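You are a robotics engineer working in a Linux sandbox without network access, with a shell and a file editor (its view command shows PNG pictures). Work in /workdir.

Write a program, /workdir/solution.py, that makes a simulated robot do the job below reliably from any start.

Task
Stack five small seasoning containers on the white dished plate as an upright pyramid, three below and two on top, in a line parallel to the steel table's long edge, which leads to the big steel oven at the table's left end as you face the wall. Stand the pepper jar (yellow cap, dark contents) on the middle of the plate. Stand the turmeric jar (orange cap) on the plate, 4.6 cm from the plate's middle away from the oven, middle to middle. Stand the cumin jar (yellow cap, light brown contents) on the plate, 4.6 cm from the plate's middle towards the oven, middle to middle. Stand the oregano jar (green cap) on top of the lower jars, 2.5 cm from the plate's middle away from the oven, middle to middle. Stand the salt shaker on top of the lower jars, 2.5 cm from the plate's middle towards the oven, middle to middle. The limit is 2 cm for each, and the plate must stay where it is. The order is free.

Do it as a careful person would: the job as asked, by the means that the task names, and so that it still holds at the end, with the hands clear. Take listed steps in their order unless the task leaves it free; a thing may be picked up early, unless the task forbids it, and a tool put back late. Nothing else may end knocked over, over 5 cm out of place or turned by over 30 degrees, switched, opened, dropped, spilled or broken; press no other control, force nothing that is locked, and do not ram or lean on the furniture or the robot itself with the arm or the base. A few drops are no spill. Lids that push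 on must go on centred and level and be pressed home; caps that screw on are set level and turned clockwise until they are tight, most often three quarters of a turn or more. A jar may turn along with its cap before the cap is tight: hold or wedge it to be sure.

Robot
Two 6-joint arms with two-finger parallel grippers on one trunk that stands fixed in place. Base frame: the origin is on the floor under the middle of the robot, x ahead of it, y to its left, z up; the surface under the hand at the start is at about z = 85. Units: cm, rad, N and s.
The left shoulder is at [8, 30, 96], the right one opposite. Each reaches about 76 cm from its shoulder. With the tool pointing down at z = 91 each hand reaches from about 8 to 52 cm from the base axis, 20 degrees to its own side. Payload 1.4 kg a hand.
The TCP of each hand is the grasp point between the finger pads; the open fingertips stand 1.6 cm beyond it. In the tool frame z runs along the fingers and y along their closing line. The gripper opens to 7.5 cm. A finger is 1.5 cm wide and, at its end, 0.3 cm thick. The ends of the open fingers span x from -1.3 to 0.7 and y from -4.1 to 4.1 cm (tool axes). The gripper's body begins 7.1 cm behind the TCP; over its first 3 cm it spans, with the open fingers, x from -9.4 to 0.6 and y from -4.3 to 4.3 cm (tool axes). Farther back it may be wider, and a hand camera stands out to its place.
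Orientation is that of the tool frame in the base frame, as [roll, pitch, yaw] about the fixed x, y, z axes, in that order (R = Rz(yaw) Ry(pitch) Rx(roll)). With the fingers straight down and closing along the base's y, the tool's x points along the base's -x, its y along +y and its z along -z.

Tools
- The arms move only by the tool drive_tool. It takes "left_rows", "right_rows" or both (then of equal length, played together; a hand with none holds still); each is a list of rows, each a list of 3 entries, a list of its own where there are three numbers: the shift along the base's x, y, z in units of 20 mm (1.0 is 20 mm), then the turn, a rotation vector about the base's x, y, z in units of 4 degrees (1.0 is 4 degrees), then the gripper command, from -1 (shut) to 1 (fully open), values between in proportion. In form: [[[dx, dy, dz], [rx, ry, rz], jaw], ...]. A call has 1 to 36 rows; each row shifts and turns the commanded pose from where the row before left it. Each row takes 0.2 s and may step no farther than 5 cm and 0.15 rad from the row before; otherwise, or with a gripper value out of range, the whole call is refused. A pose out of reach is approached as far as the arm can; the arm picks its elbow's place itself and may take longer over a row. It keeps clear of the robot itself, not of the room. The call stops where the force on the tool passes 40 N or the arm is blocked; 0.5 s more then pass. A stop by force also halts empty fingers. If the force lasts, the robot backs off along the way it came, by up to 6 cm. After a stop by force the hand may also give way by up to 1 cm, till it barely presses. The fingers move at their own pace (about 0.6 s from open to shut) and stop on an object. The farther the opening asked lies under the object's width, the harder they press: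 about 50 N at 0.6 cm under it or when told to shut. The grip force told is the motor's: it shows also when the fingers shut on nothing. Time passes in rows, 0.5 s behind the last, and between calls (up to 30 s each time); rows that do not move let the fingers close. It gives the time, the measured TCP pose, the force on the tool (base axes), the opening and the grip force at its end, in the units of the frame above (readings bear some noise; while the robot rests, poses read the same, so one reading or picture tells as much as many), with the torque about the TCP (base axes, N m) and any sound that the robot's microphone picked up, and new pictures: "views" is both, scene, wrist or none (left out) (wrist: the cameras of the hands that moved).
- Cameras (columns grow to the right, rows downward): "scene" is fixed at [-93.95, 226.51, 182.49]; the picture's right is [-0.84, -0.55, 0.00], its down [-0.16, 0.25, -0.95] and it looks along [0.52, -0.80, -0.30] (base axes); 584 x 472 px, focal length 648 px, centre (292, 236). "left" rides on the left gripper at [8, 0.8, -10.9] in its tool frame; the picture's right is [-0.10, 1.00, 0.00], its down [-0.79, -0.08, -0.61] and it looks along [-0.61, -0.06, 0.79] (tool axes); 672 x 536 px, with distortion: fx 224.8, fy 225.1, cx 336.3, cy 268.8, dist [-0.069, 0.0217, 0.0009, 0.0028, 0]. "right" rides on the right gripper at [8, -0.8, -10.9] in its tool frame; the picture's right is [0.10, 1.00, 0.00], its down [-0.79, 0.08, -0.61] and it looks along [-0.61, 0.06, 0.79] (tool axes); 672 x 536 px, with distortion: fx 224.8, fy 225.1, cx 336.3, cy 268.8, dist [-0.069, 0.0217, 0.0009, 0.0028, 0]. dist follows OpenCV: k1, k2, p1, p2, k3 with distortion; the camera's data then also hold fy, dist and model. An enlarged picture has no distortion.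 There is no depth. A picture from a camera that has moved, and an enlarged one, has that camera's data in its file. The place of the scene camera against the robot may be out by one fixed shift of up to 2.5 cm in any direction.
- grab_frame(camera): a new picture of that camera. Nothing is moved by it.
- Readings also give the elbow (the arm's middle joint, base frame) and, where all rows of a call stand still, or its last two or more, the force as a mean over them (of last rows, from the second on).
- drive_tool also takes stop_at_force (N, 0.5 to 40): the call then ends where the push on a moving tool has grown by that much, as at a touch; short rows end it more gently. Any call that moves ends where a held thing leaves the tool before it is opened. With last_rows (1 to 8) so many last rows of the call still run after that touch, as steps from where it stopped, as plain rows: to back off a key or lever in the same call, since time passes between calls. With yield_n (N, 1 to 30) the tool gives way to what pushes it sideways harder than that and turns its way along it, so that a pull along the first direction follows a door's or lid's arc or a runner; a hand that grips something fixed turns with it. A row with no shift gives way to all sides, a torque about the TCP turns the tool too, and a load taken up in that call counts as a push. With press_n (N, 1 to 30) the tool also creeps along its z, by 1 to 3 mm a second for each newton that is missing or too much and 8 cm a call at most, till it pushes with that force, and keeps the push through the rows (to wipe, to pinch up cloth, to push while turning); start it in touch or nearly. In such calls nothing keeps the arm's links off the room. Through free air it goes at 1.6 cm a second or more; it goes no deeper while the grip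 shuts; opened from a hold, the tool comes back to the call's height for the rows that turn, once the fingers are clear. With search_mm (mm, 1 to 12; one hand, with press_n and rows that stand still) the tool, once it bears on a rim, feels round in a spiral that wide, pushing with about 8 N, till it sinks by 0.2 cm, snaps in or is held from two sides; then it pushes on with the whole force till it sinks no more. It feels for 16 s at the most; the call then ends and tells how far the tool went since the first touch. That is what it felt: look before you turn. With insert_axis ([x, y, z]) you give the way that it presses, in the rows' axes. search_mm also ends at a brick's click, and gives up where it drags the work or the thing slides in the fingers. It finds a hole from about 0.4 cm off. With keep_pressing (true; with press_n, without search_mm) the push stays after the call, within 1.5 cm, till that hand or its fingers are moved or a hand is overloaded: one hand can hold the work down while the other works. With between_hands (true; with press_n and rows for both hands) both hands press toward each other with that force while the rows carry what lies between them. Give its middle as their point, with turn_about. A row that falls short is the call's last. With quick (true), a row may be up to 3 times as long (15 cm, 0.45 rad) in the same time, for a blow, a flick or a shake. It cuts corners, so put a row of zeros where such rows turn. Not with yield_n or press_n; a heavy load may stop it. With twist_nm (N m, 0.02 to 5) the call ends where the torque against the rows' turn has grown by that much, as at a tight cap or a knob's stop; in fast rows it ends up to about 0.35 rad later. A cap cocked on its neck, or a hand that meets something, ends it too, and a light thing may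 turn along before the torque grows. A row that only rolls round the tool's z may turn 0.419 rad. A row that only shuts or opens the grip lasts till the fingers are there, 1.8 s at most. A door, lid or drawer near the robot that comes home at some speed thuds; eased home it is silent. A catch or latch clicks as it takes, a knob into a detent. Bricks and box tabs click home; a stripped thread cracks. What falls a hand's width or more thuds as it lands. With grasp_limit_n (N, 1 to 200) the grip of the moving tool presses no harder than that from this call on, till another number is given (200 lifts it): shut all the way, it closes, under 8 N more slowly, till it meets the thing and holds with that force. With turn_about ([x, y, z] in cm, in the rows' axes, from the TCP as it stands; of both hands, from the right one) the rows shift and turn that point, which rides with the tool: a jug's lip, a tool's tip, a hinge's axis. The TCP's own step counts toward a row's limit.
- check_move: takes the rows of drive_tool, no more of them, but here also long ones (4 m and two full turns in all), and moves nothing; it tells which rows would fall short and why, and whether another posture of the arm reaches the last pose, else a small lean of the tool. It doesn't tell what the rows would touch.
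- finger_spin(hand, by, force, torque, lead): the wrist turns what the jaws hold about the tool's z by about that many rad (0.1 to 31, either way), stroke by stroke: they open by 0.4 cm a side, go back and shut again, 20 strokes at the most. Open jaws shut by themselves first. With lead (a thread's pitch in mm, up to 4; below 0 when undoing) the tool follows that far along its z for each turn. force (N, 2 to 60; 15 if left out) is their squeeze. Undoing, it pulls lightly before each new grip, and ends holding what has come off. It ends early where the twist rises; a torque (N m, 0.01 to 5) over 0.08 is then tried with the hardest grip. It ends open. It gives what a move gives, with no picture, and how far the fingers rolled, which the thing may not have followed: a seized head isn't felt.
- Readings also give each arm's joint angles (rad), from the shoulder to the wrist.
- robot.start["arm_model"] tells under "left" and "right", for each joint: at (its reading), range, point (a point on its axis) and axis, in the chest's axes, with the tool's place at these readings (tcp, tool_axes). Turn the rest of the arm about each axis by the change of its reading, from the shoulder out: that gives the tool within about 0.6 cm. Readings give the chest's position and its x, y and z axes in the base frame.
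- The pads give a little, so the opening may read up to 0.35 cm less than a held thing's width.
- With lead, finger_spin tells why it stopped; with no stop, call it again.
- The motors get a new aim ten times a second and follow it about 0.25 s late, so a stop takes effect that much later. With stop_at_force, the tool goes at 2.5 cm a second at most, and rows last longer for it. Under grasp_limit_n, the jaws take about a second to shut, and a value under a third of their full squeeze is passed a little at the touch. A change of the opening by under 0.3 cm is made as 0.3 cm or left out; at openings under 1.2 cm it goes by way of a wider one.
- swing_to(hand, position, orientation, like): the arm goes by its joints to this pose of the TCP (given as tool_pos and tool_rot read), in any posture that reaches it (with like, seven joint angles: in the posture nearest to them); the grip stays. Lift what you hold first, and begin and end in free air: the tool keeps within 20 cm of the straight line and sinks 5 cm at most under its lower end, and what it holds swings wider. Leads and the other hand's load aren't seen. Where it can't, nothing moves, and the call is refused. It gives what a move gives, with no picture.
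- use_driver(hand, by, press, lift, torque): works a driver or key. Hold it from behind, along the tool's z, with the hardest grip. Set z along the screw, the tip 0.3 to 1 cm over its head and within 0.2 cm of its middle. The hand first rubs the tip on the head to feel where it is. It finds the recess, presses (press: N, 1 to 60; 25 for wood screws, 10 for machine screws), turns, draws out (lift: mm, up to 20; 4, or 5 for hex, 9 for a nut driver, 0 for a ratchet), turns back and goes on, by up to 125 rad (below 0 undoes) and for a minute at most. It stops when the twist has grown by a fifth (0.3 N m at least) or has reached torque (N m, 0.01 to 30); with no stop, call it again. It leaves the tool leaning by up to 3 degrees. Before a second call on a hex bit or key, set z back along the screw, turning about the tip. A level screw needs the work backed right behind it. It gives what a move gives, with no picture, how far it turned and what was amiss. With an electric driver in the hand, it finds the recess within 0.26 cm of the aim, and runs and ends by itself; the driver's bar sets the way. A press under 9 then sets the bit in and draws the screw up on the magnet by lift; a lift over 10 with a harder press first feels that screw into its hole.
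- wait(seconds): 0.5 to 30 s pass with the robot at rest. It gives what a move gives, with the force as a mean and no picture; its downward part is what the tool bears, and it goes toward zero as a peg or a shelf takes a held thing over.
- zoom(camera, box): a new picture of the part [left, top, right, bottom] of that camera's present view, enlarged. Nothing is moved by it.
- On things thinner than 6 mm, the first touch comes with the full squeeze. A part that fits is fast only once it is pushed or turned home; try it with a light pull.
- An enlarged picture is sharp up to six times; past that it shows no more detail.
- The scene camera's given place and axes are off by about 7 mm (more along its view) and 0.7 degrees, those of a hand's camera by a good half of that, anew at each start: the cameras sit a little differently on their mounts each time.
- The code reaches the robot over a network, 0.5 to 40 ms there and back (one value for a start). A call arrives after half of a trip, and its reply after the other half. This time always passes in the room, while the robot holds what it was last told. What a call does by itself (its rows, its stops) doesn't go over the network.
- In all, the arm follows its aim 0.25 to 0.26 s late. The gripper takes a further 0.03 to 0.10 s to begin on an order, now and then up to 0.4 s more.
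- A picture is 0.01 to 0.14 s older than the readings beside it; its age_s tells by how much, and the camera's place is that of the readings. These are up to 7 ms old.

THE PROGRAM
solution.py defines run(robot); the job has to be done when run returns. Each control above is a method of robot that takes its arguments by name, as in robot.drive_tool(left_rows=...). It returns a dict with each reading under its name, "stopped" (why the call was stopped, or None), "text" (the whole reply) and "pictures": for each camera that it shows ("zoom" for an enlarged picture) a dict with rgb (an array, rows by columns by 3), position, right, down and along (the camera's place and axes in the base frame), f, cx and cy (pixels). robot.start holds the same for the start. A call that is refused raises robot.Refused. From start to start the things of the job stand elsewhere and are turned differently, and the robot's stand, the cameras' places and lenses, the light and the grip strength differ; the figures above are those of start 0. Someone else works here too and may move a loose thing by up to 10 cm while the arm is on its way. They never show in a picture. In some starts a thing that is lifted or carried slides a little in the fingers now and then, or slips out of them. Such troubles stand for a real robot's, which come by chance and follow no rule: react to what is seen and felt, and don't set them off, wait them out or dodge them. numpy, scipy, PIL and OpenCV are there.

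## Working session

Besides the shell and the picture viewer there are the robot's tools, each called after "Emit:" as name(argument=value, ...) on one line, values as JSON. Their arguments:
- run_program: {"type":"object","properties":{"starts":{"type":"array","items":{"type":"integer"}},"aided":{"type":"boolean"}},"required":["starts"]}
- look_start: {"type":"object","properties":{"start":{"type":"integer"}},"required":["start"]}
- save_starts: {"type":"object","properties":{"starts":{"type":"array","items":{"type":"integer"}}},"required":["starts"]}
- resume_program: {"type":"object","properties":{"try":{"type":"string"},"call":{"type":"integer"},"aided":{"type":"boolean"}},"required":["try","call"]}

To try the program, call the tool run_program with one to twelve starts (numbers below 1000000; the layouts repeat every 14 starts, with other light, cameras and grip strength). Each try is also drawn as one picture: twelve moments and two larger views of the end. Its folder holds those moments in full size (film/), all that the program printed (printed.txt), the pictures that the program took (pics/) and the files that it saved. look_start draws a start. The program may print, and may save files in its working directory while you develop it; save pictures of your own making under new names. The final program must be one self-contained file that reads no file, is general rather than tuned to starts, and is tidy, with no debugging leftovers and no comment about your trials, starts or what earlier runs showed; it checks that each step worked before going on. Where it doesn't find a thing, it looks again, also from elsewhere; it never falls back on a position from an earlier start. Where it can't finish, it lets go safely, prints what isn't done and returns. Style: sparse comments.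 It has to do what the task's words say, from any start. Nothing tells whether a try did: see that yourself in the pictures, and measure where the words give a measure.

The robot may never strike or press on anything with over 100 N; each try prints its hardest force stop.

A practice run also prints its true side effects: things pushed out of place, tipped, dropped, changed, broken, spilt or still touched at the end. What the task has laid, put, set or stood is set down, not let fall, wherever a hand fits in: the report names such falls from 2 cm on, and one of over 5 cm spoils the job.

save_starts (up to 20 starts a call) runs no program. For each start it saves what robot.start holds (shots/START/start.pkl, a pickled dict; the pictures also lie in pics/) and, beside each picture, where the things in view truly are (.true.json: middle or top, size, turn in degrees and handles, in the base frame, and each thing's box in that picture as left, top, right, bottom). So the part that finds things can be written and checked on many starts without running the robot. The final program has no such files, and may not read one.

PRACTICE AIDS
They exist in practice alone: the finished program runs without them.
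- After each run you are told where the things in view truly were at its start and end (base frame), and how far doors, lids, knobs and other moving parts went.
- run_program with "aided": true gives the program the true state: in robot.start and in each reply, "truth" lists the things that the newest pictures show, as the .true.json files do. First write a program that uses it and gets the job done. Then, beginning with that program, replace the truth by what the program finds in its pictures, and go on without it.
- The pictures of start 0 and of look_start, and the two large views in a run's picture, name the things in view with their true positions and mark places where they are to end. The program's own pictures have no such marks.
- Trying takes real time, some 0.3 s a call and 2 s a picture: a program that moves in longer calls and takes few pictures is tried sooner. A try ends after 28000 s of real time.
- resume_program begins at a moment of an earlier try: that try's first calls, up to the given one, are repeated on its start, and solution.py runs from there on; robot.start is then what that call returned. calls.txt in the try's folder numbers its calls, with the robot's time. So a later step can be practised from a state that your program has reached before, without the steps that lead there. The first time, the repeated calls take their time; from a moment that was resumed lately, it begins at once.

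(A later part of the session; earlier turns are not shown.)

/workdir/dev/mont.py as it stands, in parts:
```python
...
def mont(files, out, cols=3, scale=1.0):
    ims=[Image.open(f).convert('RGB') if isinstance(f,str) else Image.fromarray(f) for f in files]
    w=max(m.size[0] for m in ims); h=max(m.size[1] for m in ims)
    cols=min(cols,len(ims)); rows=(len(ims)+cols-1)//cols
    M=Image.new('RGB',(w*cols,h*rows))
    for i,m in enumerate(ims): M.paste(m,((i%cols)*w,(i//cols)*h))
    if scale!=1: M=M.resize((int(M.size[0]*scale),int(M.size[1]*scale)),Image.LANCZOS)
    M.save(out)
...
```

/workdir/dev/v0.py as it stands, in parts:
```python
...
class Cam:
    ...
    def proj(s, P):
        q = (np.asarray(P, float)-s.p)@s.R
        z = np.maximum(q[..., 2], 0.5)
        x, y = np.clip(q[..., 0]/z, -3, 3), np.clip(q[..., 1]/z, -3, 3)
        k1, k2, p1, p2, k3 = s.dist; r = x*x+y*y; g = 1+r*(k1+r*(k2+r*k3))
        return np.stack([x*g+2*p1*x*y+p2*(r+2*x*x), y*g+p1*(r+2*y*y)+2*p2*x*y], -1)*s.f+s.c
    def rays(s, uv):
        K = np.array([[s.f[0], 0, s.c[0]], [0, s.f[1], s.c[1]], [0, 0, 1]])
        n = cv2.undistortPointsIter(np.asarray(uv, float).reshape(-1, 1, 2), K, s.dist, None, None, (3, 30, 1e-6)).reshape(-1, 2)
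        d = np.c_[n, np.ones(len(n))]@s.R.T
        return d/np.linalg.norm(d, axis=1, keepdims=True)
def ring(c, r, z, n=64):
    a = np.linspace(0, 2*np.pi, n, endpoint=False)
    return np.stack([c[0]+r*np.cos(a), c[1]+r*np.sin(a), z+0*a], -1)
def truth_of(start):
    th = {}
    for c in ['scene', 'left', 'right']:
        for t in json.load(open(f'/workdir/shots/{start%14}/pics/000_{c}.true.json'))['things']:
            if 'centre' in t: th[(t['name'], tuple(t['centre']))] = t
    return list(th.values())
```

View /tmp/a.png

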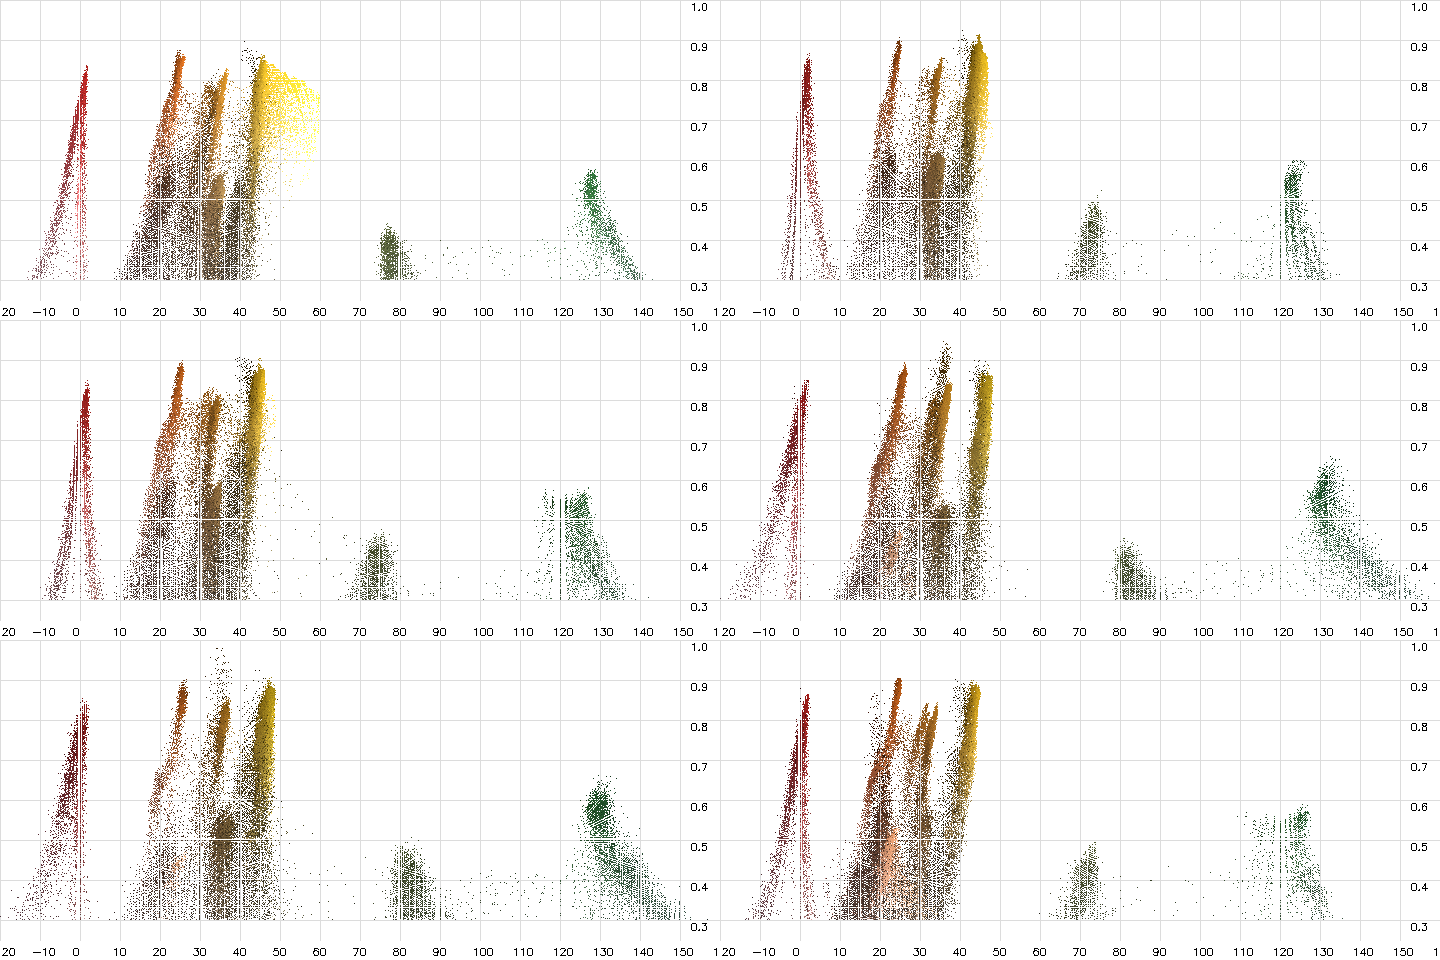

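```bash
cd /workdir; cat >> dev/v0.py <<'E'

CAP = [(1.90, 8.5), (1.95, 8.6), (1.95, 10.1), (1.88, 10.25), (1.75, 10.3)]
HUES = {'yellow': (39, 62, 0.55), 'orange': (12, 28.5, 0.55), 'green': (105, 160, 0.35), 'red': (-15, 8, 0.5)}
TINT = {'yellow': (0.5, 0.5, -1), 'orange': (1, -0.5, -0.5), 'green': (-0.7, 1, -0.3), 'white': (0.2, 0.3, 0.5)}
def hsv_of(c):
    h = cv2.cvtColor(cv2.GaussianBlur(c.rgb, (0, 0), 0.8).astype(np.float32)/255, cv2.COLOR_RGB2HSV)
    h[..., 0] = (h[..., 0]+30) % 360-30
    return h
def blobs(c, col):
    h = hsv_of(c); lo, hi, s = HUES[col]
    m = ((h[..., 0] > lo) & (h[..., 0] < hi) & (h[..., 1] > s) & (h[..., 2] > 0.2)).astype(np.uint8)
    m = cv2.morphologyEx(m, cv2.MORPH_OPEN, np.ones((3, 3), np.uint8))
    n, lab, st, cen = cv2.connectedComponentsWithStats(m)
    return [(cen[i], st[i]) for i in range(1, n) if st[i, 4] > 25]
def outline(c, base, prof, n=40):
    P = np.concatenate([ring(base, r, base[2]+z, 48) for r, z in prof])
    q = (P-c.p)@c.R
    if q[:, 2].min() < 1: return None
    uv = (q[:, :2]/q[:, 2:]).astype(np.float32)
    i = cv2.convexHull(uv, returnPoints=False)[:, 0]; i = np.r_[i, i[0]]
    s = np.r_[0, np.cumsum(np.linalg.norm(np.diff(uv[i], axis=0), axis=1))]
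    t = (np.arange(n)+0.5)/n*s[-1]
    at = lambda t: np.stack([np.interp(t, s, P[i, k]) for k in range(3)], -1)
    Q = at(t); d = c.proj(at(t+0.3*s[-1]/n))-c.proj(at(t-0.3*s[-1]/n))
    N = np.c_[d[:, 1], -d[:, 0]]/np.linalg.norm(d, axis=1, keepdims=True)
    U = c.proj(Q)
    if ((U-U.mean(0))*N).sum() < 0: N = -N
    return Q, N
def rim(c, ctr, r=10., n=120):
    Q = ring(ctr, r, 87, n); d = c.proj(np.roll(Q, 1, 0))-c.proj(np.roll(Q, -1, 0))
    N = np.c_[d[:, 1], -d[:, 0]]/(np.linalg.norm(d, axis=1, keepdims=True)+1e-9)
    N *= np.sign(((c.proj(Q)-c.proj(ring(ctr, r-0.3, 87, n)))*N).sum(1))[:, None]
    ok = ((Q-c.p)@c.R)[:, 2] > 2
    return Q[ok], N[ok]
def search(c, tint, Q, N, reach, minc):
    S = cv2.GaussianBlur(c.rgb.astype(np.float32)@np.float32(TINT[tint]), (0, 0), 0.6)
    U = c.proj(Q); s = np.arange(-reach-1, reach+1.01, 0.5)
    G = (U[:, None]+s[:, None]*N[:, None]).astype(np.float32)
    v = cv2.remap(S, G[..., 0]-OFF, G[..., 1]-OFF, cv2.INTER_LINEAR, borderMode=cv2.BORDER_REPLICATE)
    g = v[:, :-2]-v[:, 2:]; s = s[1:-1]
    k = np.clip(np.argmax(g*np.exp(-0.5*(s/reach)**2), 1), 1, len(s)-2); r = np.arange(len(k))
    a, b, d = g[r, k-1], g[r, k], g[r, k+1]
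    off = s[k]+0.25*(a-d)/np.minimum(a-2*b+d, -1e-6)
    E = U+off[:, None]*N
    ok = (b > minc) & (b >= a) & (b >= d) & (E > 3).all(1) & (E < np.array(c.rgb.shape[1::-1])-4).all(1)
    return Q[ok], N[ok], E[ok]
OFF = 0.5
E
cat > dev/t3.py <<'E'
import sys; sys.path.insert(0,'/workdir/dev')
from v0 import *; from mont import mont
from scipy.optimize import least_squares
import kin
def colours(s):
    L=pickle.load(open(f'runs/004_start{s}/log.pkl','rb'))['log']
    return L
COL={2:{(49.6,-10.8):'yellow',(55.7,-22.3):'orange',(59.4,22.1):'yellow',(69.9,-2.0):'green'},
     6:{(51.4,-22.4):'yellow',(64.0,-38.2):'orange',(49.9,17.5):'yellow',(67.3,-26.9):'green'},
     13:{(55.4,-4.8):'yellow',(63.6,-22.3):'green',(62.0,35.9):'yellow',(65.3,-15.5):'orange'}}
res=[]
for s in (2,6,13):
    L=colours(s); plate=[t for t in truth_of(s) if t['name']=='side plate'][0]['centre']
    for e in L:
        if e['tag'] not in('view','survey'): continue
        c=Cam(list(e['reply']['pictures'].values())[0]); p0,R0=c.p.copy(),c.R.copy()
        A=[];B=[]
        for xy,col in COL[s].items():
            d=np.array([*xy,94.5])-c.p; d/=np.linalg.norm(d)
            bl=blobs(c,col)
            if not bl: continue
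            r=c.rays([b[0] for b in bl]); k=np.argmax(r@d)
            if r[k]@d>np.cos(0.16): A.append(d);B.append(r[k])
        if len(A)<3: continue
        c.R=Ro.align_vectors(A,B)[0].as_matrix()@c.R
        for reach in (10,8,5,3,2,2):
            F=[]
            for xy,col in COL[s].items():
                o=outline(c,np.array([*xy,85]),CAP)
                if o: F.append(search(c,col,*o,reach,6))
            F.append(search(c,'white',*rim(c,plate),reach*1.5,10))
            Q,N,E=[np.concatenate(x) for x in zip(*F)]
            p1,R1=c.p.copy(),c.R.copy()
            def f(x):
                c.p=p1+x[:3]; c.R=Ro.from_rotvec(x[3:]*0.02).as_matrix()@R1
                return ((c.proj(Q)-E)*N).sum(1)
            sol=least_squares(f,np.zeros(6),loss='cauchy',f_scale=reach/5); r=f(sol.x)
        h=e['cam']; tp=np.array(e['last'][h+'_tool_pos']); TR=Ro.from_euler('xyz',e['last'][h+'_tool_rot']).as_matrix()
        dR=c.R@R0.T; w=np.degrees(Ro.from_matrix(dR).as_rotvec())
        dt=c.p+dR@(tp-p0)-tp
        res.append(dict(s=s,h=h,q=e['last'][h+'_joint angles'],tp=tp,TR=TR,p0=p0,R0=R0,p=c.p,R=c.R,n=len(r),med=np.median(abs(r)),nplate=len(F[-1][0])))
        if s!=13: print(s,h[0],np.array(e['last'][h+'_joint angles'])[[0,1,3,4,5,6]],'rot w',w,'tool',TR.T@w,'dtcp',dt,'tool',TR.T@dt,len(r),len(F[-1][0]),round(np.median(abs(r)),2))
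pickle.dump(res,open('/tmp/pnp.pkl','wb'))
E
python3 dev/t3.py
```

```text
2 l [-0.14 -0.13  1.44  1.27  1.35 -0.33] rot w [-0.39  4.27 -0.91] tool [ 1.71  4.03 -0.07] dtcp [ 0.43 -0.05 -0.99] tool [0.2  0.06 1.06] 214 116 0.11
2 r [-0.14 -0.13  1.44  1.27  1.35 -0.33] rot w [-1.61  0.85  0.74] tool [ 0.7   1.22 -1.37] dtcp [-0.51 -0.53 -0.16] tool [ 0.61 -0.38 -0.22] 208 115 0.18
2 l [ 0.17  0.38  0.88  1.31  1.08 -0.64] rot w [ 1.18  3.93 -0.3 ] tool [ 2.07  3.24 -1.45] dtcp [ 0.41  0.42 -1.13] tool [0.84 0.57 0.76] 237 115 0.12
2 l [ 0.39 -0.07  1.51  0.69  1.44 -0.08] rot w [ 2.37  3.99 -0.62] tool [0.53 4.64 0.3 ] dtcp [ 0.83  0.61 -1.65] tool [1.19 0.95 1.2 ] 177 55 0.17
2 l [0.7  0.13 1.41 1.   2.06 0.61] rot w [ 3.1   3.76 -1.2 ] tool [-1.58  3.58  3.14] dtcp [ 0.68  1.5  -1.23] tool [0.28 1.46 1.41] 232 116 0.12
2 l [0.84 0.04 1.29 0.94 2.14 0.41] rot w [ 3.92  3.31 -0.71] tool [-1.17  3.85  3.26] dtcp [ 1.01  1.2  -1.58] tool [0.91 1.32 1.55] 190 60 0.16
2 l [ 0.51 -0.09  1.83  0.39  1.55 -0.01] rot w [ 2.9   3.91 -0.75] tool [0.37 4.84 0.82] dtcp [ 0.89  0.76 -1.66] tool [1.21 1.11 1.2 ] 187 73 0.18
2 l [ 0.94 -0.09  1.74  0.71  2.56  0.69] rot w [ 4.26  3.14 -0.63] tool [-1.25  2.24  4.67] dtcp [ 1.13  1.3  -1.15] tool [0.54 1.05 1.7 ] 174 60 0.19
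2 l [ 0.12 -0.14  1.74  0.83  0.91 -0.62] rot w [ 0.91  3.79 -0.62] tool [ 2.1   2.82 -1.8 ] dtcp [ 0.66  0.1  -1.12] tool [0.73 0.61 0.89] 233 114 0.13
2 l [ 0.62 -0.35  1.92  0.76  1.66  0.09] rot w [ 2.9   3.79 -1.07] tool [0.26 4.72 1.27] dtcp [ 0.93  1.18 -1.36] tool [0.82 1.49 1.11] 233 116 0.11
2 l [ 0.27  0.25  1.07  0.95  1.06 -0.39] rot w [ 1.65  3.65 -0.69] tool [ 1.61  3.56 -1.13] dtcp [ 0.69  0.18 -1.57] tool [1.14 0.65 1.13] 120 42 0.13
2 l [ 0.55 -0.15  1.48  1.33  1.61  0.09] rot w [ 2.38  4.24 -1.31] tool [0.37 4.85 1.27] dtcp [ 0.77  1.31 -0.83] tool [0.29 1.52 0.79] 182 114 0.1
2 l [ 1.03 -0.15  1.76  0.82  2.27  0.66] rot w [ 4.42  3.   -1.08] tool [-1.52  3.47  3.92] dtcp [ 1.21  1.71 -1.15] tool [0.32 1.84 1.49] 230 116 0.13
2 l [ 0.74 -0.06  1.84  0.54  2.16  0.47] rot w [ 3.42  3.77 -1.13] tool [-0.99  3.77  3.45] dtcp [ 0.75  1.23 -1.35] tool [0.69 1.23 1.38] 223 106 0.15
2 l [0.91 0.25 1.13 1.32 2.17 0.88] rot w [ 3.75  3.5  -0.85] tool [-2.48  3.09  3.37] dtcp [ 0.83  1.83 -0.96] tool [-0.12  1.73  1.4 ] 237 112 0.15
2 l [ 0.88 -0.41  1.76  0.91  1.97  0.32] rot w [ 3.85  3.11 -0.89] tool [-0.74  4.3   2.52] dtcp [ 1.04  1.24 -1.36] tool [0.79 1.53 1.22] 238 115 0.12
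2 l [-0.04 -0.04  1.55  1.06  0.85 -0.8 ] rot w [ 0.18  3.8  -0.52] tool [ 2.34  2.27 -2.03] dtcp [ 0.57 -0.09 -0.92] tool [0.46 0.42 0.89] 250 117 0.12
2 l [0.62 0.42 0.96 1.21 2.   0.6 ] rot w [ 2.67  4.09 -0.86] tool [-1.83  3.81  2.59] dtcp [ 0.56  1.42 -1.2 ] tool [0.22 1.36 1.36] 204 86 0.16
2 l [-0.14 -0.14  1.46  1.25  1.35 -0.33] rot w [-0.34  3.96 -0.73] tool [ 1.52  3.74 -0.15] dtcp [ 0.42  0.03 -0.93] tool [0.21 0.13 0.99] 218 117 0.11
2 r [0.64 0.02 1.18 1.31 1.59 0.04] rot w [-2.36 -0.59  0.43] tool [ 1.58  0.84 -1.7 ] dtcp [-0.21 -0.75 -0.27] tool [ 0.64 -0.5  -0.14] 236 116 0.13
2 r [ 0.82 -0.33  1.77  0.69  1.74  0.1 ] rot w [-2.75 -0.96 -0.18] tool [ 1.6   0.83 -2.3 ] dtcp [-0.03 -0.65 -0.74] tool [ 0.84 -0.51  0.03] 209 114 0.13
2 r [1.23 0.29 1.19 0.93 2.43 0.71] rot w [-3.17 -1.55  0.38] tool [ 1.34 -0.95 -3.15] dtcp [-0.32 -0.55 -0.9 ] tool [ 0.99 -0.49  0.08] 200 83 0.14
2 r [0.99 0.38 1.21 0.81 2.35 0.65] rot w [-3.32 -0.49  0.21] tool [ 1.57 -0.43 -2.94] dtcp [-0.5  -0.59 -0.74] tool [ 0.9  -0.58 -0.05] 182 73 0.19
2 r [ 0.81 -0.04  1.55  1.06  1.85  0.41] rot w [-2.62 -0.65  0.74] tool [ 1.73  0.21 -2.19] dtcp [-0.39 -0.58 -0.15] tool [ 0.54 -0.43 -0.21] 213 115 0.13
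2 r [1.07 0.1  1.51 0.67 2.23 0.49] rot w [-3.35 -0.91  0.08] tool [ 1.72  0.02 -3.02] dtcp [-0.35 -0.74 -0.87] tool [ 1.02 -0.62 -0.01] 203 103 0.16
2 r [0.94 0.44 1.05 1.   2.   0.5 ] rot w [-2.85 -0.75  0.77] tool [ 1.61  0.11 -2.58] dtcp [-0.33 -0.72 -0.69] tool [ 0.86 -0.6   0.13] 222 113 0.14
2 r [ 0.92 -0.01  1.42  0.97  2.01  0.43] rot w [-2.96 -0.78  0.53] tool [ 1.61  0.18 -2.65] dtcp [-0.47 -0.54 -0.57] tool [ 0.83 -0.37 -0.09] 220 113 0.13
2 r [0.89 0.55 1.08 0.66 2.17 0.45] rot w [-3.44 -0.52  0.23] tool [ 1.69  0.02 -3.05] dtcp [-0.45 -0.67 -0.96] tool [ 1.1  -0.59  0.05] 116 61 0.15
2 r [ 0.3  -0.23  1.73  0.65  1.05 -0.33] rot w [-1.87 -0.73 -0.12] tool [ 0.93  1.03 -1.47] dtcp [ 0.13 -0.58 -0.83] tool [ 0.91 -0.45  0.07] 205 113 0.13
2 r [1.23 0.07 1.84 0.26 2.45 0.48] rot w [-3.37 -1.35  0.1 ] tool [ 1.18 -0.45 -3.41] dtcp [-0.27 -0.76 -0.84] tool [ 0.95 -0.66 -0.13] 211 113 0.16
2 r [-0.14 -0.15  1.46  1.25  1.35 -0.33] rot w [-1.7   0.62  0.66] tool [ 0.83  1.03 -1.4 ] dtcp [-0.48 -0.46 -0.19] tool [ 0.59 -0.32 -0.18] 213 111 0.16
6 l [-0.14 -0.13  1.44  1.27  1.35 -0.34] rot w [0.49 2.98 0.46] tool [-0.02  3.01 -0.56] dtcp [ 0.66 -0.25 -0.45] tool [-0.32 -0.07  0.76] 211 103 0.13
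6 r [-0.13 -0.13  1.43  1.28  1.35 -0.33] rot w [0.12 3.2  1.36] tool [-1.54  3.06 -0.6 ] dtcp [ 0.15  0.64 -0.56] tool [0.06 0.58 0.64] 237 115 0.13
6 l [ 0.47  0.23  1.19  0.7   1.51 -0.04] rot w [2.47 2.39 0.8 ] tool [-1.14  3.32  0.35] dtcp [ 0.82  0.02 -0.81] tool [0.33 0.44 1.01] 129 49 0.11
6 l [0.71 0.53 0.87 1.14 2.07 0.62] rot w [3.2  1.61 0.57] tool [-2.78  1.4   1.87] dtcp [ 0.77  0.71 -0.43] tool [-0.29  0.66  0.87] 226 115 0.14
6 l [0.82 0.43 0.78 1.03 2.12 0.4 ] rot w [3.6  1.61 0.65] tool [-2.31  2.13  2.46] dtcp [ 0.91  0.29 -0.83] tool [0.25 0.42 1.17] 147 51 0.15
6 l [0.56 0.24 1.49 0.4  1.59 0.02] rot w [2.84 2.28 0.67] tool [-1.27  3.4   0.72] dtcp [ 0.85  0.09 -0.89] tool [0.39 0.51 1.05] 144 68 0.15
6 l [ 0.27  0.12  1.5   0.73  1.   -0.49] rot w [2.16 2.6  0.9 ] tool [-0.11  3.23 -1.35] dtcp [ 0.54 -0.28 -0.5 ] tool [0.09 0.3  0.73] 198 111 0.13
6 l [ 0.66 -0.03  1.67  0.69  1.69  0.12] rot w [2.95 1.89 0.83] tool [-1.78  3.06  0.66] dtcp [ 0.9   0.37 -0.66] tool [0.05 0.75 0.9 ] 199 111 0.14
6 l [0.96 0.15 1.46 0.78 2.22 0.59] rot w [3.55 0.81 0.44] tool [-2.37  1.19  2.53] dtcp [ 1.01  0.75 -0.52] tool [-0.12  0.86  1.05] 210 112 0.17
6 l [0.74 0.26 1.49 0.57 2.16 0.47] rot w [3.22 1.66 0.52] tool [-2.24  1.67  2.36] dtcp [ 0.69  0.57 -0.57] tool [0.08 0.57 0.89] 198 101 0.23
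6 l [ 0.83 -0.1   1.57  0.81  1.94  0.29] rot w [3.37 1.3  0.8 ] tool [-2.24  2.42  1.68] dtcp [ 0.95  0.41 -0.65] tool [0.08 0.72 0.98] 237 115 0.17
6 l [ 0.13  0.18  1.32  0.95  0.96 -0.62] rot w [1.73 2.77 0.83] tool [ 0.2   2.99 -1.55] dtcp [ 0.54 -0.31 -0.44] tool [-0.01  0.27  0.71] 209 103 0.13
6 l [0.59 0.02 1.18 1.3  1.57 0.  ] rot w [2.78 1.83 0.6 ] tool [-1.38  3.07  0.26] dtcp [ 0.86  0.25 -0.56] tool [-0.12  0.69  0.79] 210 115 0.14
6 l [ 0.35 -0.31  1.76  0.69  1.34 -0.14] rot w [2.02 2.51 0.78] tool [-0.78  3.21 -0.24] dtcp [ 0.72 -0.02 -0.72] tool [0.3  0.4  0.89] 226 114 0.17
6 l [ 0.72 -0.2   1.78  0.57  2.04  0.29] rot w [3.01 1.65 0.65] tool [-1.88  2.15  2.01] dtcp [ 0.83  0.49 -0.58] tool [0.14 0.63 0.93] 224 113 0.16
6 l [0.57 0.12 1.45 0.37 1.79 0.08] rot w [2.83 2.45 0.72] tool [-1.33  3.24  1.5 ] dtcp [ 0.62  0.36 -0.46] tool [0.27 0.54 0.6 ] 73 0 0.14
6 l [-0.14 -0.14  1.45  1.25  1.34 -0.33] rot w [0.42 2.84 0.45] tool [ 0.01  2.85 -0.55] dtcp [ 0.71 -0.17 -0.48] tool [-0.32  0.02  0.81] 206 103 0.13
6 r [0.78 0.32 1.31 0.66 2.19 0.47] rot w [-4.07  3.11  1.32] tool [ 1.02  3.18 -4.1 ] dtcp [ 0.85 -0.72 -1.24] tool [ 0.6  -0.73  1.37] 191 86 0.18
6 r [ 0.53 -0.    1.52  1.    1.69  0.17] rot w [-2.59  3.29  1.46] tool [ 0.28  3.95 -2.  ] dtcp [ 0.36 -0.21 -0.88] tool [ 0.3  -0.32  0.87] 232 115 0.15
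6 r [0.83 0.04 1.59 0.55 2.04 0.31] rot w [-4.39  2.49  1.23] tool [ 0.77  3.58 -3.69] dtcp [ 0.87 -0.53 -1.31] tool [ 0.77 -0.75  1.26] 174 103 0.16
6 r [0.74 0.41 1.1  0.92 1.87 0.33] rot w [-3.56  2.79  1.45] tool [ 0.9   3.7  -2.83] dtcp [ 0.72 -0.65 -1.07] tool [ 0.38 -0.84  1.12] 180 112 0.14
6 r [0.64 0.   1.42 0.9  1.81 0.22] rot w [-3.34  2.96  1.58] tool [ 0.3   3.84 -2.75] dtcp [ 0.54 -0.19 -1.12] tool [ 0.55 -0.35  1.08] 236 114 0.15
6 r [ 0.98 -0.03  1.97  0.13  2.24  0.31] rot w [-5.07  1.93  1.27] tool [ 0.43  3.18 -4.56] dtcp [ 1.13 -0.61 -1.47] tool [ 1.02 -0.87  1.42] 182 114 0.22
6 r [0.59 0.22 1.28 0.94 1.58 0.02] rot w [-2.88  2.86  1.34] tool [-0.19  3.97 -1.58] dtcp [ 0.52 -0.41 -0.94] tool [ 0.44 -0.63  0.85] 200 114 0.15
6 r [0.62 0.15 1.31 1.09 1.58 0.02] rot w [-2.86  2.78  1.3 ] tool [-0.08  3.91 -1.52] dtcp [ 0.51 -0.43 -0.8 ] tool [ 0.31 -0.64  0.76] 194 117 0.14
6 r [0.56 0.18 1.4  0.74 1.65 0.07] rot w [-3.07  2.98  1.68] tool [-0.27  4.03 -2.2 ] dtcp [ 0.44 -0.26 -1.07] tool [ 0.6  -0.43  0.93] 196 117 0.13
6 r [0.83 0.4  0.93 1.09 1.94 0.4 ] rot w [-3.95  2.64  1.38] tool [ 1.13  3.7  -3.09] dtcp [ 0.83 -0.65 -1.09] tool [ 0.36 -0.88  1.19] 187 116 0.15
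6 r [-0.13 -0.15  1.46  1.25  1.36 -0.33] rot w [0.01 3.21 1.23] tool [-1.4   3.09 -0.55] dtcp [ 0.1   0.68 -0.52] tool [0.08 0.64 0.57] 249 118 0.14/workdir/dev/v0.py:55: RuntimeWarning: invalid value encountered in divide
  N = np.c_[d[:, 1], -d[:, 0]]/np.linalg.norm(d, axis=1, keepdims=True)
```

```bash
cd /workdir; cat > dev/t4.py <<'E'
import sys; sys.path.insert(0,'/workdir/dev')
from v0 import *
from scipy.optimize import least_squares
res=pickle.load(open('/tmp/pnp.pkl','rb'))
def joints(am,q):
    R=np.eye(3);t=np.zeros(3);out=[]
    for i in (0,1,3,4,5,6):
        a=R@np.array(am['axis'][i]); a/=np.linalg.norm(a); p=R@np.array(am['point'][i])+t
        out.append((a,p+[0,0,96]))
        D=Ro.from_rotvec(a*(q[i]-am['at'][i])).as_matrix(); R=D@R; t=D@(t-p)+p
    return out
for mode in ('off','off+sag'):
  print(mode)
  for s in (2,6,13):
    st=pickle.load(open(f'runs/004_start{s}/log.pkl','rb'))['start']
    for h in ('left','right'):
        D=[r for r in res if r['s']==s and r['h']==h and r['nplate']>40]
        A=[];b=[]
        for r in D:
            J=joints(st['arm_model'][h],r['q'])
            com=r['tp']+r['TR']@[-4,0,-13]
            cols=[np.r_[np.cross(a,r['p0']-p)*np.pi/180,a] for a,p in J]
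            M=[np.r_[r['TR'][:,k],0,0,0] for k in range(3)]+[np.r_[0,0,0,r['TR'][:,k]] for k in range(3)]
            sag=[]
            for k,(a,p) in enumerate(J):
                tau=np.cross(com-p,[0,0,-1])@a
                if k<3: tau+=np.cross(J[3][1]-p,[0,0,-1])@a*0.7
                if k<2: tau+=np.cross(J[2][1]-p,[0,0,-1])@a*1.0
                sag.append(cols[k]*tau/[50,70,50,15,10,5][k]*(mode!='off'))
            A.append(np.array(cols+M+sag).T); b.append(np.r_[r['p']-r['p0'],np.degrees(Ro.from_matrix(r['R']@r['R0'].T).as_rotvec())])
        A=np.concatenate(A);b=np.concatenate(b); W=np.tile([10,10,10,5,5,5],len(D))
        pr=1/np.array([2]*6+[.5]*3+[.4]*3+[1]*6)
        x=np.linalg.lstsq(np.r_[A*W[:,None],np.diag(pr)],np.r_[b*W,np.zeros(18)],rcond=None)[0]
        e=(b-A@x).reshape(-1,6)
        print(s,h[0],len(D),'dq',x[:6],'mount',x[6:12],'sag',x[12:] if mode!='off' else '','rms',e.std(0))
E
python3 dev/t4.py
```

```text
off
2 l 18 dq [-0.91  1.24 -0.06  3.07 -0.51 -1.54] mount [-0.88  0.57  0.66  0.55  0.38 -0.03] sag  rms [0.14 0.3  0.19 0.11 0.17 0.23]
2 r 13 dq [ 0.09  0.79  0.05  0.85  1.22 -1.78] mount [ 0.42 -0.06 -0.35  0.06 -0.74 -0.07] sag  rms [0.08 0.12 0.15 0.15 0.15 0.21]
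6 l 15 dq [-0.01  1.18 -0.11  2.19  1.28 -0.44] mount [-1.13  0.06  0.4  -0.01 -0.11  0.  ] sag  rms [0.07 0.15 0.16 0.21 0.14 0.17]
6 r 12 dq [-1.46  0.81  0.7   2.42 -1.13 -2.52] mount [-1.09  0.53  0.34 -0.28 -0.11 -0.16] sag  rms [0.12 0.18 0.2  0.17 0.09 0.23]
13 l 16 dq [-0.43  0.05  0.3   0.21 -0.91  1.81] mount [ 0.02  0.31 -0.18  0.23 -0.1  -0.12] sag  rms [0.06 0.09 0.07 0.06 0.08 0.19]
13 r 11 dq [ 0.68  1.   -0.84 -0.98  0.88 -4.89] mount [ 1.07  0.62 -0.71  0.44 -0.5  -0.29] sag  rms [0.09 0.13 0.09 0.12 0.11 0.1 ]
off+sag
2 l 18 dq [-0.89  1.43 -1.69  3.3  -0.48 -1.51] mount [-0.84  0.58  0.75  0.54  0.19 -0.03] sag [-0.   -0.11  1.4   0.3   1.37  0.14] rms [0.13 0.3  0.17 0.14 0.16 0.19]
2 r 13 dq [ 0.2   0.43 -1.05  1.02  1.44 -1.68] mount [ 0.35 -0.09 -0.28 -0.04 -0.74 -0.06] sag [-0.    0.32  1.3  -0.28  0.85  0.01] rms [0.09 0.11 0.13 0.16 0.16 0.17]
6 l 15 dq [ 0.    1.18 -0.4   1.98  1.32 -0.42] mount [-1.12  0.06  0.45  0.01 -0.22  0.  ] sag [-0.    0.04  0.14  0.85  0.92  0.01] rms [0.07 0.15 0.16 0.2  0.1  0.14]
6 r 12 dq [-1.33  0.7  -1.42  2.88 -0.92 -2.4 ] mount [-1.13  0.49  0.47 -0.36 -0.22 -0.15] sag [ 0.    0.05  2.13 -0.36  1.6   0.11] rms [0.11 0.18 0.18 0.16 0.07 0.18]
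13 l 16 dq [-0.42 -0.04  0.29  0.19 -0.9   1.83] mount [ 0.01  0.31 -0.15  0.22 -0.22 -0.12] sag [-0.    0.21 -0.03  0.33  0.88 -0.04] rms [0.05 0.09 0.07 0.06 0.08 0.16]
13 r 11 dq [ 0.79  0.62 -1.04 -1.07  1.02 -4.8 ] mount [ 1.02  0.58 -0.68  0.37 -0.48 -0.28] sag [ 0.    0.36  0.34  0.2   0.01 -0.02] rms [0.08 0.13 0.08 0.13 0.1  0.09]
```

```bash
cd /workdir; cat > dev/t5.py <<'E'
import sys; sys.path.insert(0,'/workdir/dev')
from v0 import *; from mont import mont
out=[]
for s,h in ((2,'left'),(13,'right')):
    L=pickle.load(open(f'runs/004_start{s}/log.pkl','rb'))['log']
    e=[e for e in L if e['tag']=='jawzoom' and e['cam']==h][0]
    p=e['reply']['pictures']['zoom']; print({k:v for k,v in p.items() if k!='rgb'},p['rgb'].shape)
    g=lambda im:(255*(im/255.)**0.6).astype(np.uint8)
    out.append(g(p['rgb']))
    ims=[list(e['reply']['pictures'].values())[0]['rgb'] for e in L if e['tag']=='view' and e['cam']==h]
    m=np.mean(ims,0)[190:458,172:508]
    out.append(g(cv2.resize(m,None,fx=2,fy=2,interpolation=cv2.INTER_CUBIC).clip(0,255)))
    e=[e for e in L if e['tag']=='jaw' and e['cam']==h][2]
    out.append(g(cv2.resize(e['reply']['pictures'][h]['rgb'][190:458,172:508],None,fx=2,fy=2,interpolation=cv2.INTER_CUBIC)))
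mont(out,'/tmp/a.png',3,1)
E
python3 dev/t5.py
```

```text
{'position': array([ 23.74,  35.89, 116.32]), 'right': array([0.33, 0.94, 0.06]), 'down': array([ 0.26, -0.15,  0.95]), 'along': array([ 0.91, -0.3 , -0.3 ]), 'f': 668.9, 'cx': 326.1, 'cy': 240.6, 'age_s': 0.111} (538, 672, 3)
{'position': array([ 23.55, -36.19, 116.33]), 'right': array([-0.33,  0.94, -0.06]), 'down': array([0.26, 0.15, 0.95]), 'along': array([ 0.9,  0.3, -0.3]), 'f': 668.9, 'cx': 326.1, 'cy': 240.6, 'age_s': 0.034} (538, 672, 3)
```

View /tmp/a.png

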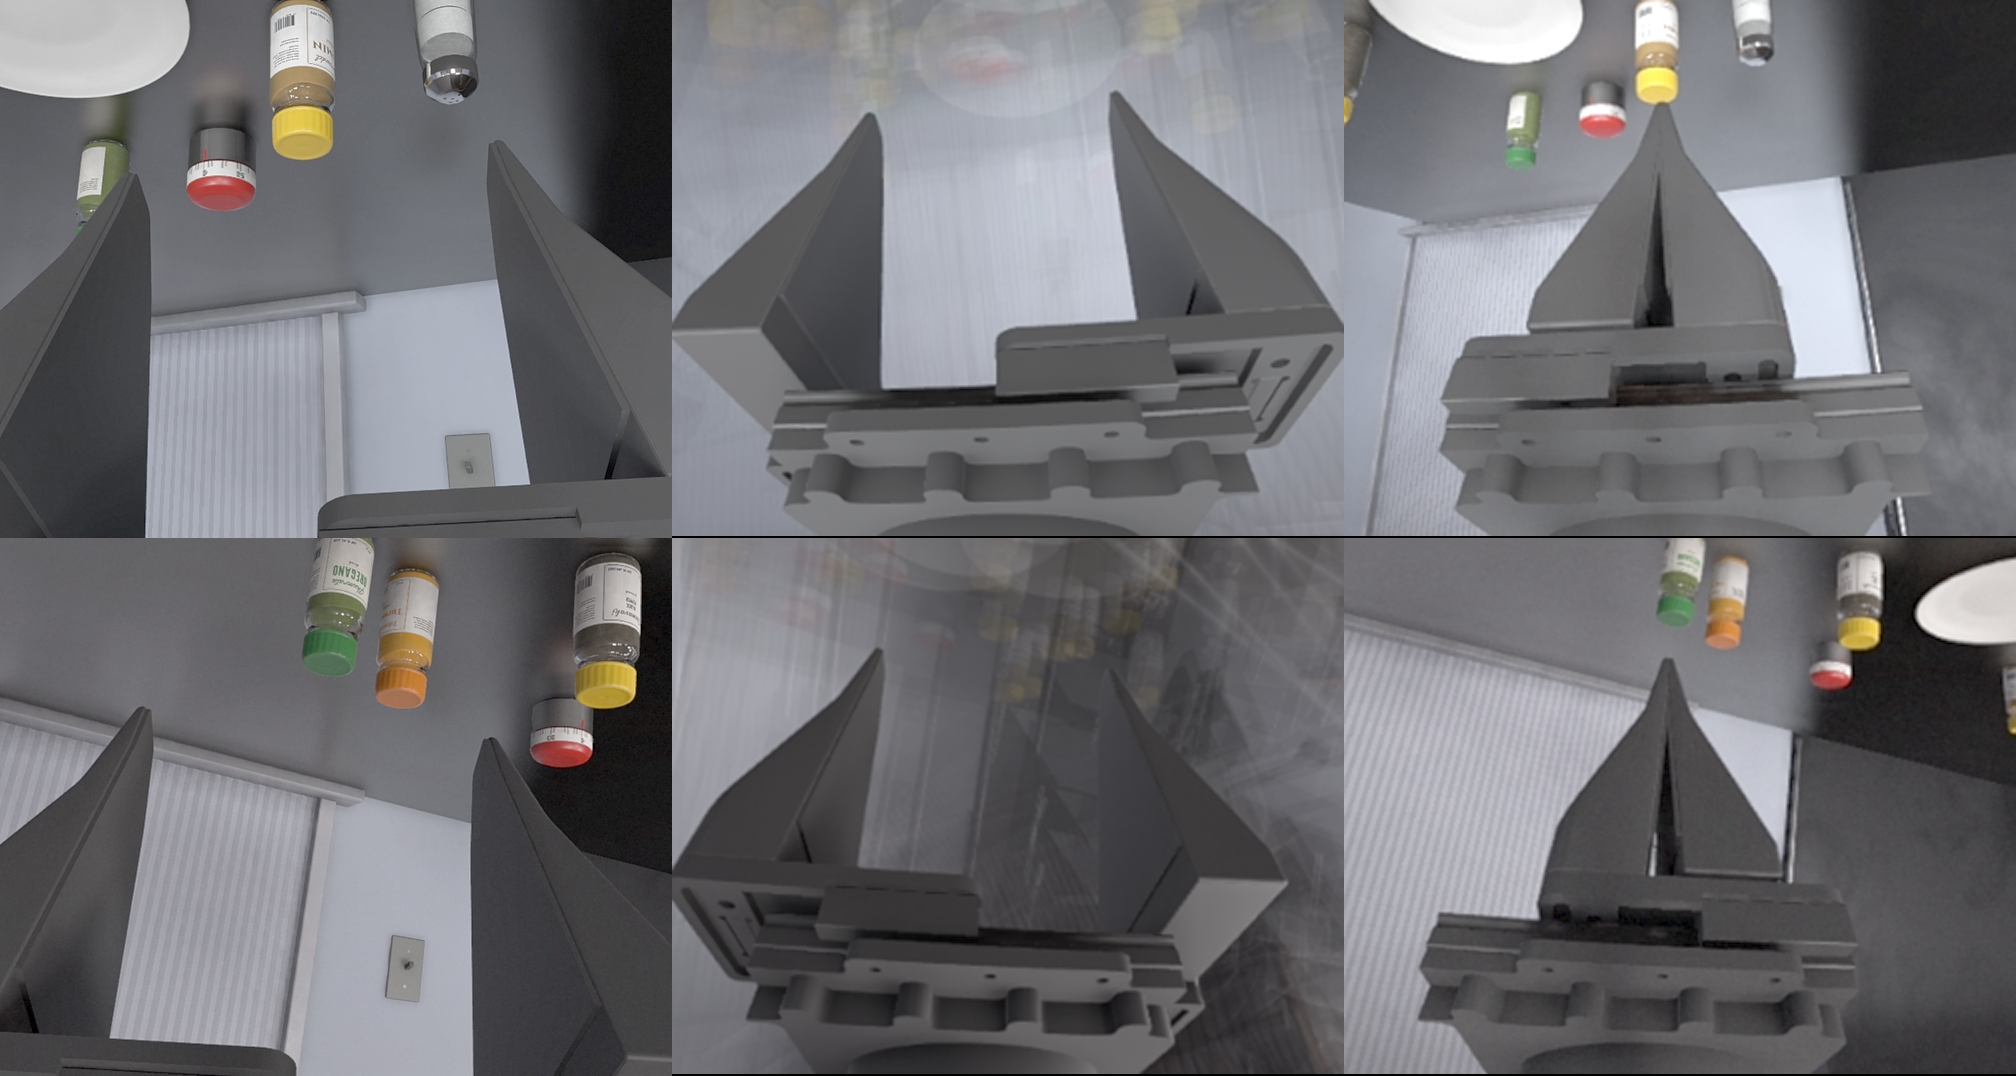

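```bash
cd /workdir; cat > dev/t6.py <<'E'
import sys; sys.path.insert(0,'/workdir/dev')
from v0 import *; from mont import mont
from scipy.optimize import least_squares
def toolcam(pic,rd,h):
    c=Cam(pic); TR=Ro.from_euler('xyz',rd[h+'_tool_rot']).as_matrix()
    c.p=TR.T@(c.p-rd[h+'_tool_pos']); c.R=TR.T@c.R; return c
sets=[]
for s in (2,6,13):
    D=pickle.load(open(f'runs/004_start{s}/log.pkl','rb'))
    for h in('left','right'):
        es=[e for e in D['log'] if e['cam']==h and e['tag'] in('view','survey')]
        c=toolcam(D['start']['pictures'][h],D['start'],h)
        sets.append((f'{s}{h[0]}',c,[e['reply']['pictures'][h]['rgb'] for e in es]))
for s in range(14):
    st=pickle.load(open(f'shots/{s}/start.pkl','rb'))
    for h in('left','right'):
        sets.append((f's{s}{h[0]}',toolcam(st['pictures'][h],st,h),[st['pictures'][h]['rgb']]))
c=sets[0][1]; p0=c.p.copy(); c.p=p0+[-0.88,0.57,0.66]
def back(pts,ax,val):
    d=c.rays(np.array([((u-672)/2+172,v/2+190) for u,v in pts])); return c.p+d*((val-c.p[ax])/d[:,ax])[:,None]
print(back([(868,114),(850,137),(835,160),(800,195),(750,243),(700,292),(673,328)],0,0.7))
print(back([(1118,92),(1140,122),(1155,145),(1200,180),(1280,245),(1320,297)],0,0.7))
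print(back([(875,114),(882,135),(884,170),(882,250),(881,385)],1,-3.75))
print(back([(1111,95),(1110,130),(1113,170),(1127,250),(1137,315)],1,3.75))
c.p=p0
pickle.dump(sets,open('/tmp/sets.pkl','wb'))
E
python3 dev/t6.py
```

```text
[[ 0.7  -3.21  0.38]
 [ 0.7  -3.44 -0.72]
 [ 0.7  -3.56 -1.7 ]
 [ 0.7  -4.03 -2.94]
 [ 0.7  -4.61 -4.34]
 [ 0.7  -5.09 -5.52]
 [ 0.7  -5.19 -6.26]]
[[ 0.7   3.81  0.43]
 [ 0.7   4.04 -1.1 ]
 [ 0.7   4.14 -2.08]
 [ 0.7   4.72 -3.38]
 [ 0.7   5.5  -5.22]
 [ 0.7   5.61 -6.31]]
[[-0.45 -3.75  2.28]
 [-1.34 -3.75  2.32]
 [-2.26 -3.75  1.53]
 [-3.79 -3.75 -0.72]
 [-6.16 -3.75 -4.03]]
[[ 0.29  3.75  0.98]
 [-0.84  3.75  0.84]
 [-1.8   3.75  0.11]
 [-2.79  3.75 -2.18]
 [-3.61  3.75 -3.7 ]]
```

```bash
cd /workdir; cat > dev/t7.py <<'E'
import sys; sys.path.insert(0,'/workdir/dev')
from v0 import *; from mont import mont
from scipy.optimize import least_squares
from scipy.sparse import lil_matrix
sets=pickle.load(open('/tmp/sets.pkl','rb'))
c=sets[0][1]; p0=c.p.copy()
px=lambda pts:np.array([((u-672)/2+172,v/2+190) for u,v in pts])
tips=px([(871,113),(1115,91)])
def f(x):
    c.p=p0+x; return (c.proj([[0.6,-3.85,1.6],[0.6,3.85,1.6]])-tips).ravel()
x=least_squares(f,np.zeros(3)).x; print('mount',x,f(x))
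def back(pts,ax,val):
    d=c.rays(px(pts)); return c.p+d*((val-c.p[ax])/d[:,ax])[:,None]
print(back([(868,114),(850,137),(835,160),(800,195),(750,243),(700,292),(673,328)],0,0.6))
print(back([(1118,92),(1140,122),(1155,145),(1200,180),(1280,245),(1320,297)],0,0.6))
print(back([(875,114),(882,135),(884,170),(882,250),(881,385)],1,-3.75))
print(back([(1111,95),(1110,130),(1113,170),(1127,250),(1137,315)],1,3.75))
c.p=p0
E
python3 dev/t7.py
```

```text
mount [-0.22  0.38  0.51] [-0.03 -0.38  0.03  0.36]
[[ 0.6  -3.92  1.51]
 [ 0.6  -4.18  0.27]
 [ 0.6  -4.31 -0.82]
 [ 0.6  -4.84 -2.2 ]
 [ 0.6  -5.49 -3.77]
 [ 0.6  -6.02 -5.08]
 [ 0.6  -6.14 -5.92]]
[[ 0.6   3.93  1.57]
 [ 0.6   4.19 -0.15]
 [ 0.6   4.3  -1.24]
 [ 0.6   4.95 -2.7 ]
 [ 0.6   5.82 -4.76]
 [ 0.6   5.94 -5.97]]
[[ 0.5  -3.75  1.63]
 [-0.35 -3.75  1.68]
 [-1.24 -3.75  0.92]
 [-2.71 -3.75 -1.25]
 [-4.99 -3.75 -4.43]]
[[ 0.44  3.75  1.69]
 [-0.77  3.75  1.53]
 [-1.81  3.75  0.74]
 [-2.88  3.75 -1.71]
 [-3.75  3.75 -3.34]]
```

```bash
cd /workdir; cat > dev/t8.py <<'E'
import sys; sys.path.insert(0,'/workdir/dev')
from v0 import *; from mont import mont
from scipy.optimize import least_squares
sets=pickle.load(open('/tmp/sets.pkl','rb'))
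V=np.array([(0.6,1.9,-4.2),(0.6,1.12,-2.3),(0.6,0.58,-1.1),(0.6,0.44,0.1),(0.6,0.18,1.55),(0.45,0,1.66),(-0.55,0,1.6),(-1.5,0,0.85),(-2.8,0.05,-1.45),(-3.9,0.2,-3.3)])
CNT=[5,4,4,5,1,3,4,6,5]
def pts(V):
    Q=[];T=[]
    for sg in(-1,1):
        W=V*[1,sg,1]+[0,3.75*sg,0]
        for a,b,n in zip(W,W[1:],CNT):
            for t in (np.arange(n)+.5)/n: Q.append(a+t*(b-a)); T.append((b-a)*sg)
    return np.array(Q),np.array(T)
def normals(c,Q,T):
    d=c.proj(Q+0.01*T)-c.proj(Q); return np.c_[d[:,1],-d[:,0]]/np.linalg.norm(d,axis=1,keepdims=True)
def grads(ims):
    out=[]
    for im in ims[:6]:
        g=cv2.GaussianBlur(np.log(im.astype(np.float32).mean(2)+12),(0,0),0.9)
        out.append((cv2.Sobel(g,-1,1,0)/8,cv2.Sobel(g,-1,0,1)/8))
    return out
def strength(G,U,N):
    u=(U-OFF).astype(np.float32); tot=0
    for gx,gy in G:
        a=cv2.remap(gx,u[...,0],u[...,1],cv2.INTER_LINEAR); b=cv2.remap(gy,u[...,0],u[...,1],cv2.INTER_LINEAR)
        tot=tot+np.sqrt(np.maximum(abs(a*N[...,0]+b*N[...,1])-abs(a*N[...,1]-b*N[...,0]),0))
    return tot/len(G)
X=[];GG=[]
Q,T=pts(V)
for name,c,ims in sets:
    G=grads(ims); GG.append(G); N=normals(c,Q,T); x=np.zeros(3)
    for span,step in (((0.9,0.9,1.8),(0.075,0.075,0.2)),((0.1,0.1,0.2),(0.02,0.02,0.04))):
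        grid=x+np.stack(np.meshgrid(*[np.arange(-a,a+1e-6,b) for a,b in zip(span,step)]),-1).reshape(-1,3)@c.R.T
        sc=strength(G,c.proj(Q-grid[:,None]),N).mean(1); x=grid[np.argmax(sc)]
    X.append(np.r_[x,0,0,0])
X=np.array(X); V0=V.copy()
def cam(i,x):
    c=sets[i][1]; d=Cam.__new__(Cam); d.__dict__=dict(c.__dict__); d.p=c.p+x[:3]; d.R=Ro.from_rotvec(np.radians(x[3:])).as_matrix()@c.R; return d
for it in range(3):
    M=[];Q,T=pts(V)
    for i in range(len(sets)):
        c=cam(i,X[i]); N=normals(c,Q,T); U=c.proj(Q); s=np.arange(-2.5,2.6,0.125)
        v=strength(GG[i],U[:,None]+s[:,None]*N[:,None],N[:,None]); k=v.argmax(1)
        M.append((U+s[k][:,None]*N,N,(k>0)*(k<len(s)-1)*np.clip((v.max(1)-0.1)/0.15,0,1)))
    def f(z):
        V=z[:30].reshape(-1,3); X=z[30:].reshape(-1,6); Q,T=pts(V)
        r=[((cam(i,X[i]).proj(Q)-E)*N).sum(1)*w/0.3 for i,(E,N,w) in enumerate(M)]
        return np.concatenate(r+[((V-V0)/[0.3,0.15,0.3]).ravel(),(X/[1,1,1,.3,.3,.3]).ravel(),(V[5:7,1])/0.005,[(V[5,2]-1.6)/0.005,(V[4,0]-0.6)/0.005]])
    z=least_squares(f,np.r_[V.ravel(),X.ravel()],loss='soft_l1',max_nfev=8).x
    V=z[:30].reshape(-1,3); X=z[30:].reshape(-1,6); print(np.median(abs(f(z)[:-250]))*0.3)
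print(repr(V)); print(X.mean(0),X.std(0)); print((X[:,:3]@sets[0][1].R).std(0))
for i in (0,10,1,11,2,18,3,19,4,32,5,33): print(sets[i][0],X[i])
out=[]
for i in range(4,34,2):
    i+=(i//2)%2
    c=cam(i,X[i]); im=cv2.resize((255*(sets[i][2][0][210:370,190:490]/255.)**0.6).astype(np.uint8),None,fx=1.5,fy=1.5)
    for u in c.proj(pts(V)[0]): cv2.circle(im,tuple(np.int32((u-[190,210])*1.5)),1,(255,0,255),-1)
    out.append(im)
mont(out,'/tmp/a.png',4,1)
E
time python3 dev/t8.py
```

```text
0.15628315863666853
0.1662922373976729
0.15862751593680155
array([[ 0.78,  1.88, -4.22],
       [ 0.77,  1.1 , -2.32],
       [ 0.74,  0.69, -1.25],
       [ 0.69,  0.47,  0.22],
       [ 0.61,  0.25,  1.83],
       [ 0.45,  0.  ,  1.6 ],
       [-0.43, -0.  ,  1.68],
       [-1.35, -0.04,  0.49],
       [-2.74,  0.03, -1.09],
       [-4.48,  0.17, -3.01]])
[ 0.04  0.08  0.23 -0.04  0.02 -0.05] [0.43 0.2  0.36 0.21 0.15 0.13]
[0.21 0.25 0.49]
2l [-0.2   0.38  0.42 -0.2   0.32  0.12]
s2l [-0.17  0.38  0.38 -0.28  0.03  0.22]
2r [ 0.68 -0.4  -0.09 -0.13  0.04 -0.09]
s2r [ 0.7  -0.36 -0.11  0.02 -0.18 -0.  ]
6l [-0.64  0.22  0.3  -0.    0.28 -0.01]
s6l [-0.61  0.19  0.21 -0.2   0.05 -0.01]
6r [-0.28  0.09  0.13 -0.02  0.2  -0.27]
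s6r [-0.3   0.15  0.1   0.14  0.29 -0.06]
13l [ 0.17  0.24  0.14 -0.02  0.1   0.14]
s13l [ 0.19  0.16  0.05 -0.29 -0.08 -0.05]
13r [ 0.71  0.16  0.07  0.05  0.24 -0.19]
s13r [ 0.75  0.14  0.03 -0.02  0.07 -0.16]
real	0m9.340s
user	0m11.563s
sys	0m0.476s
```

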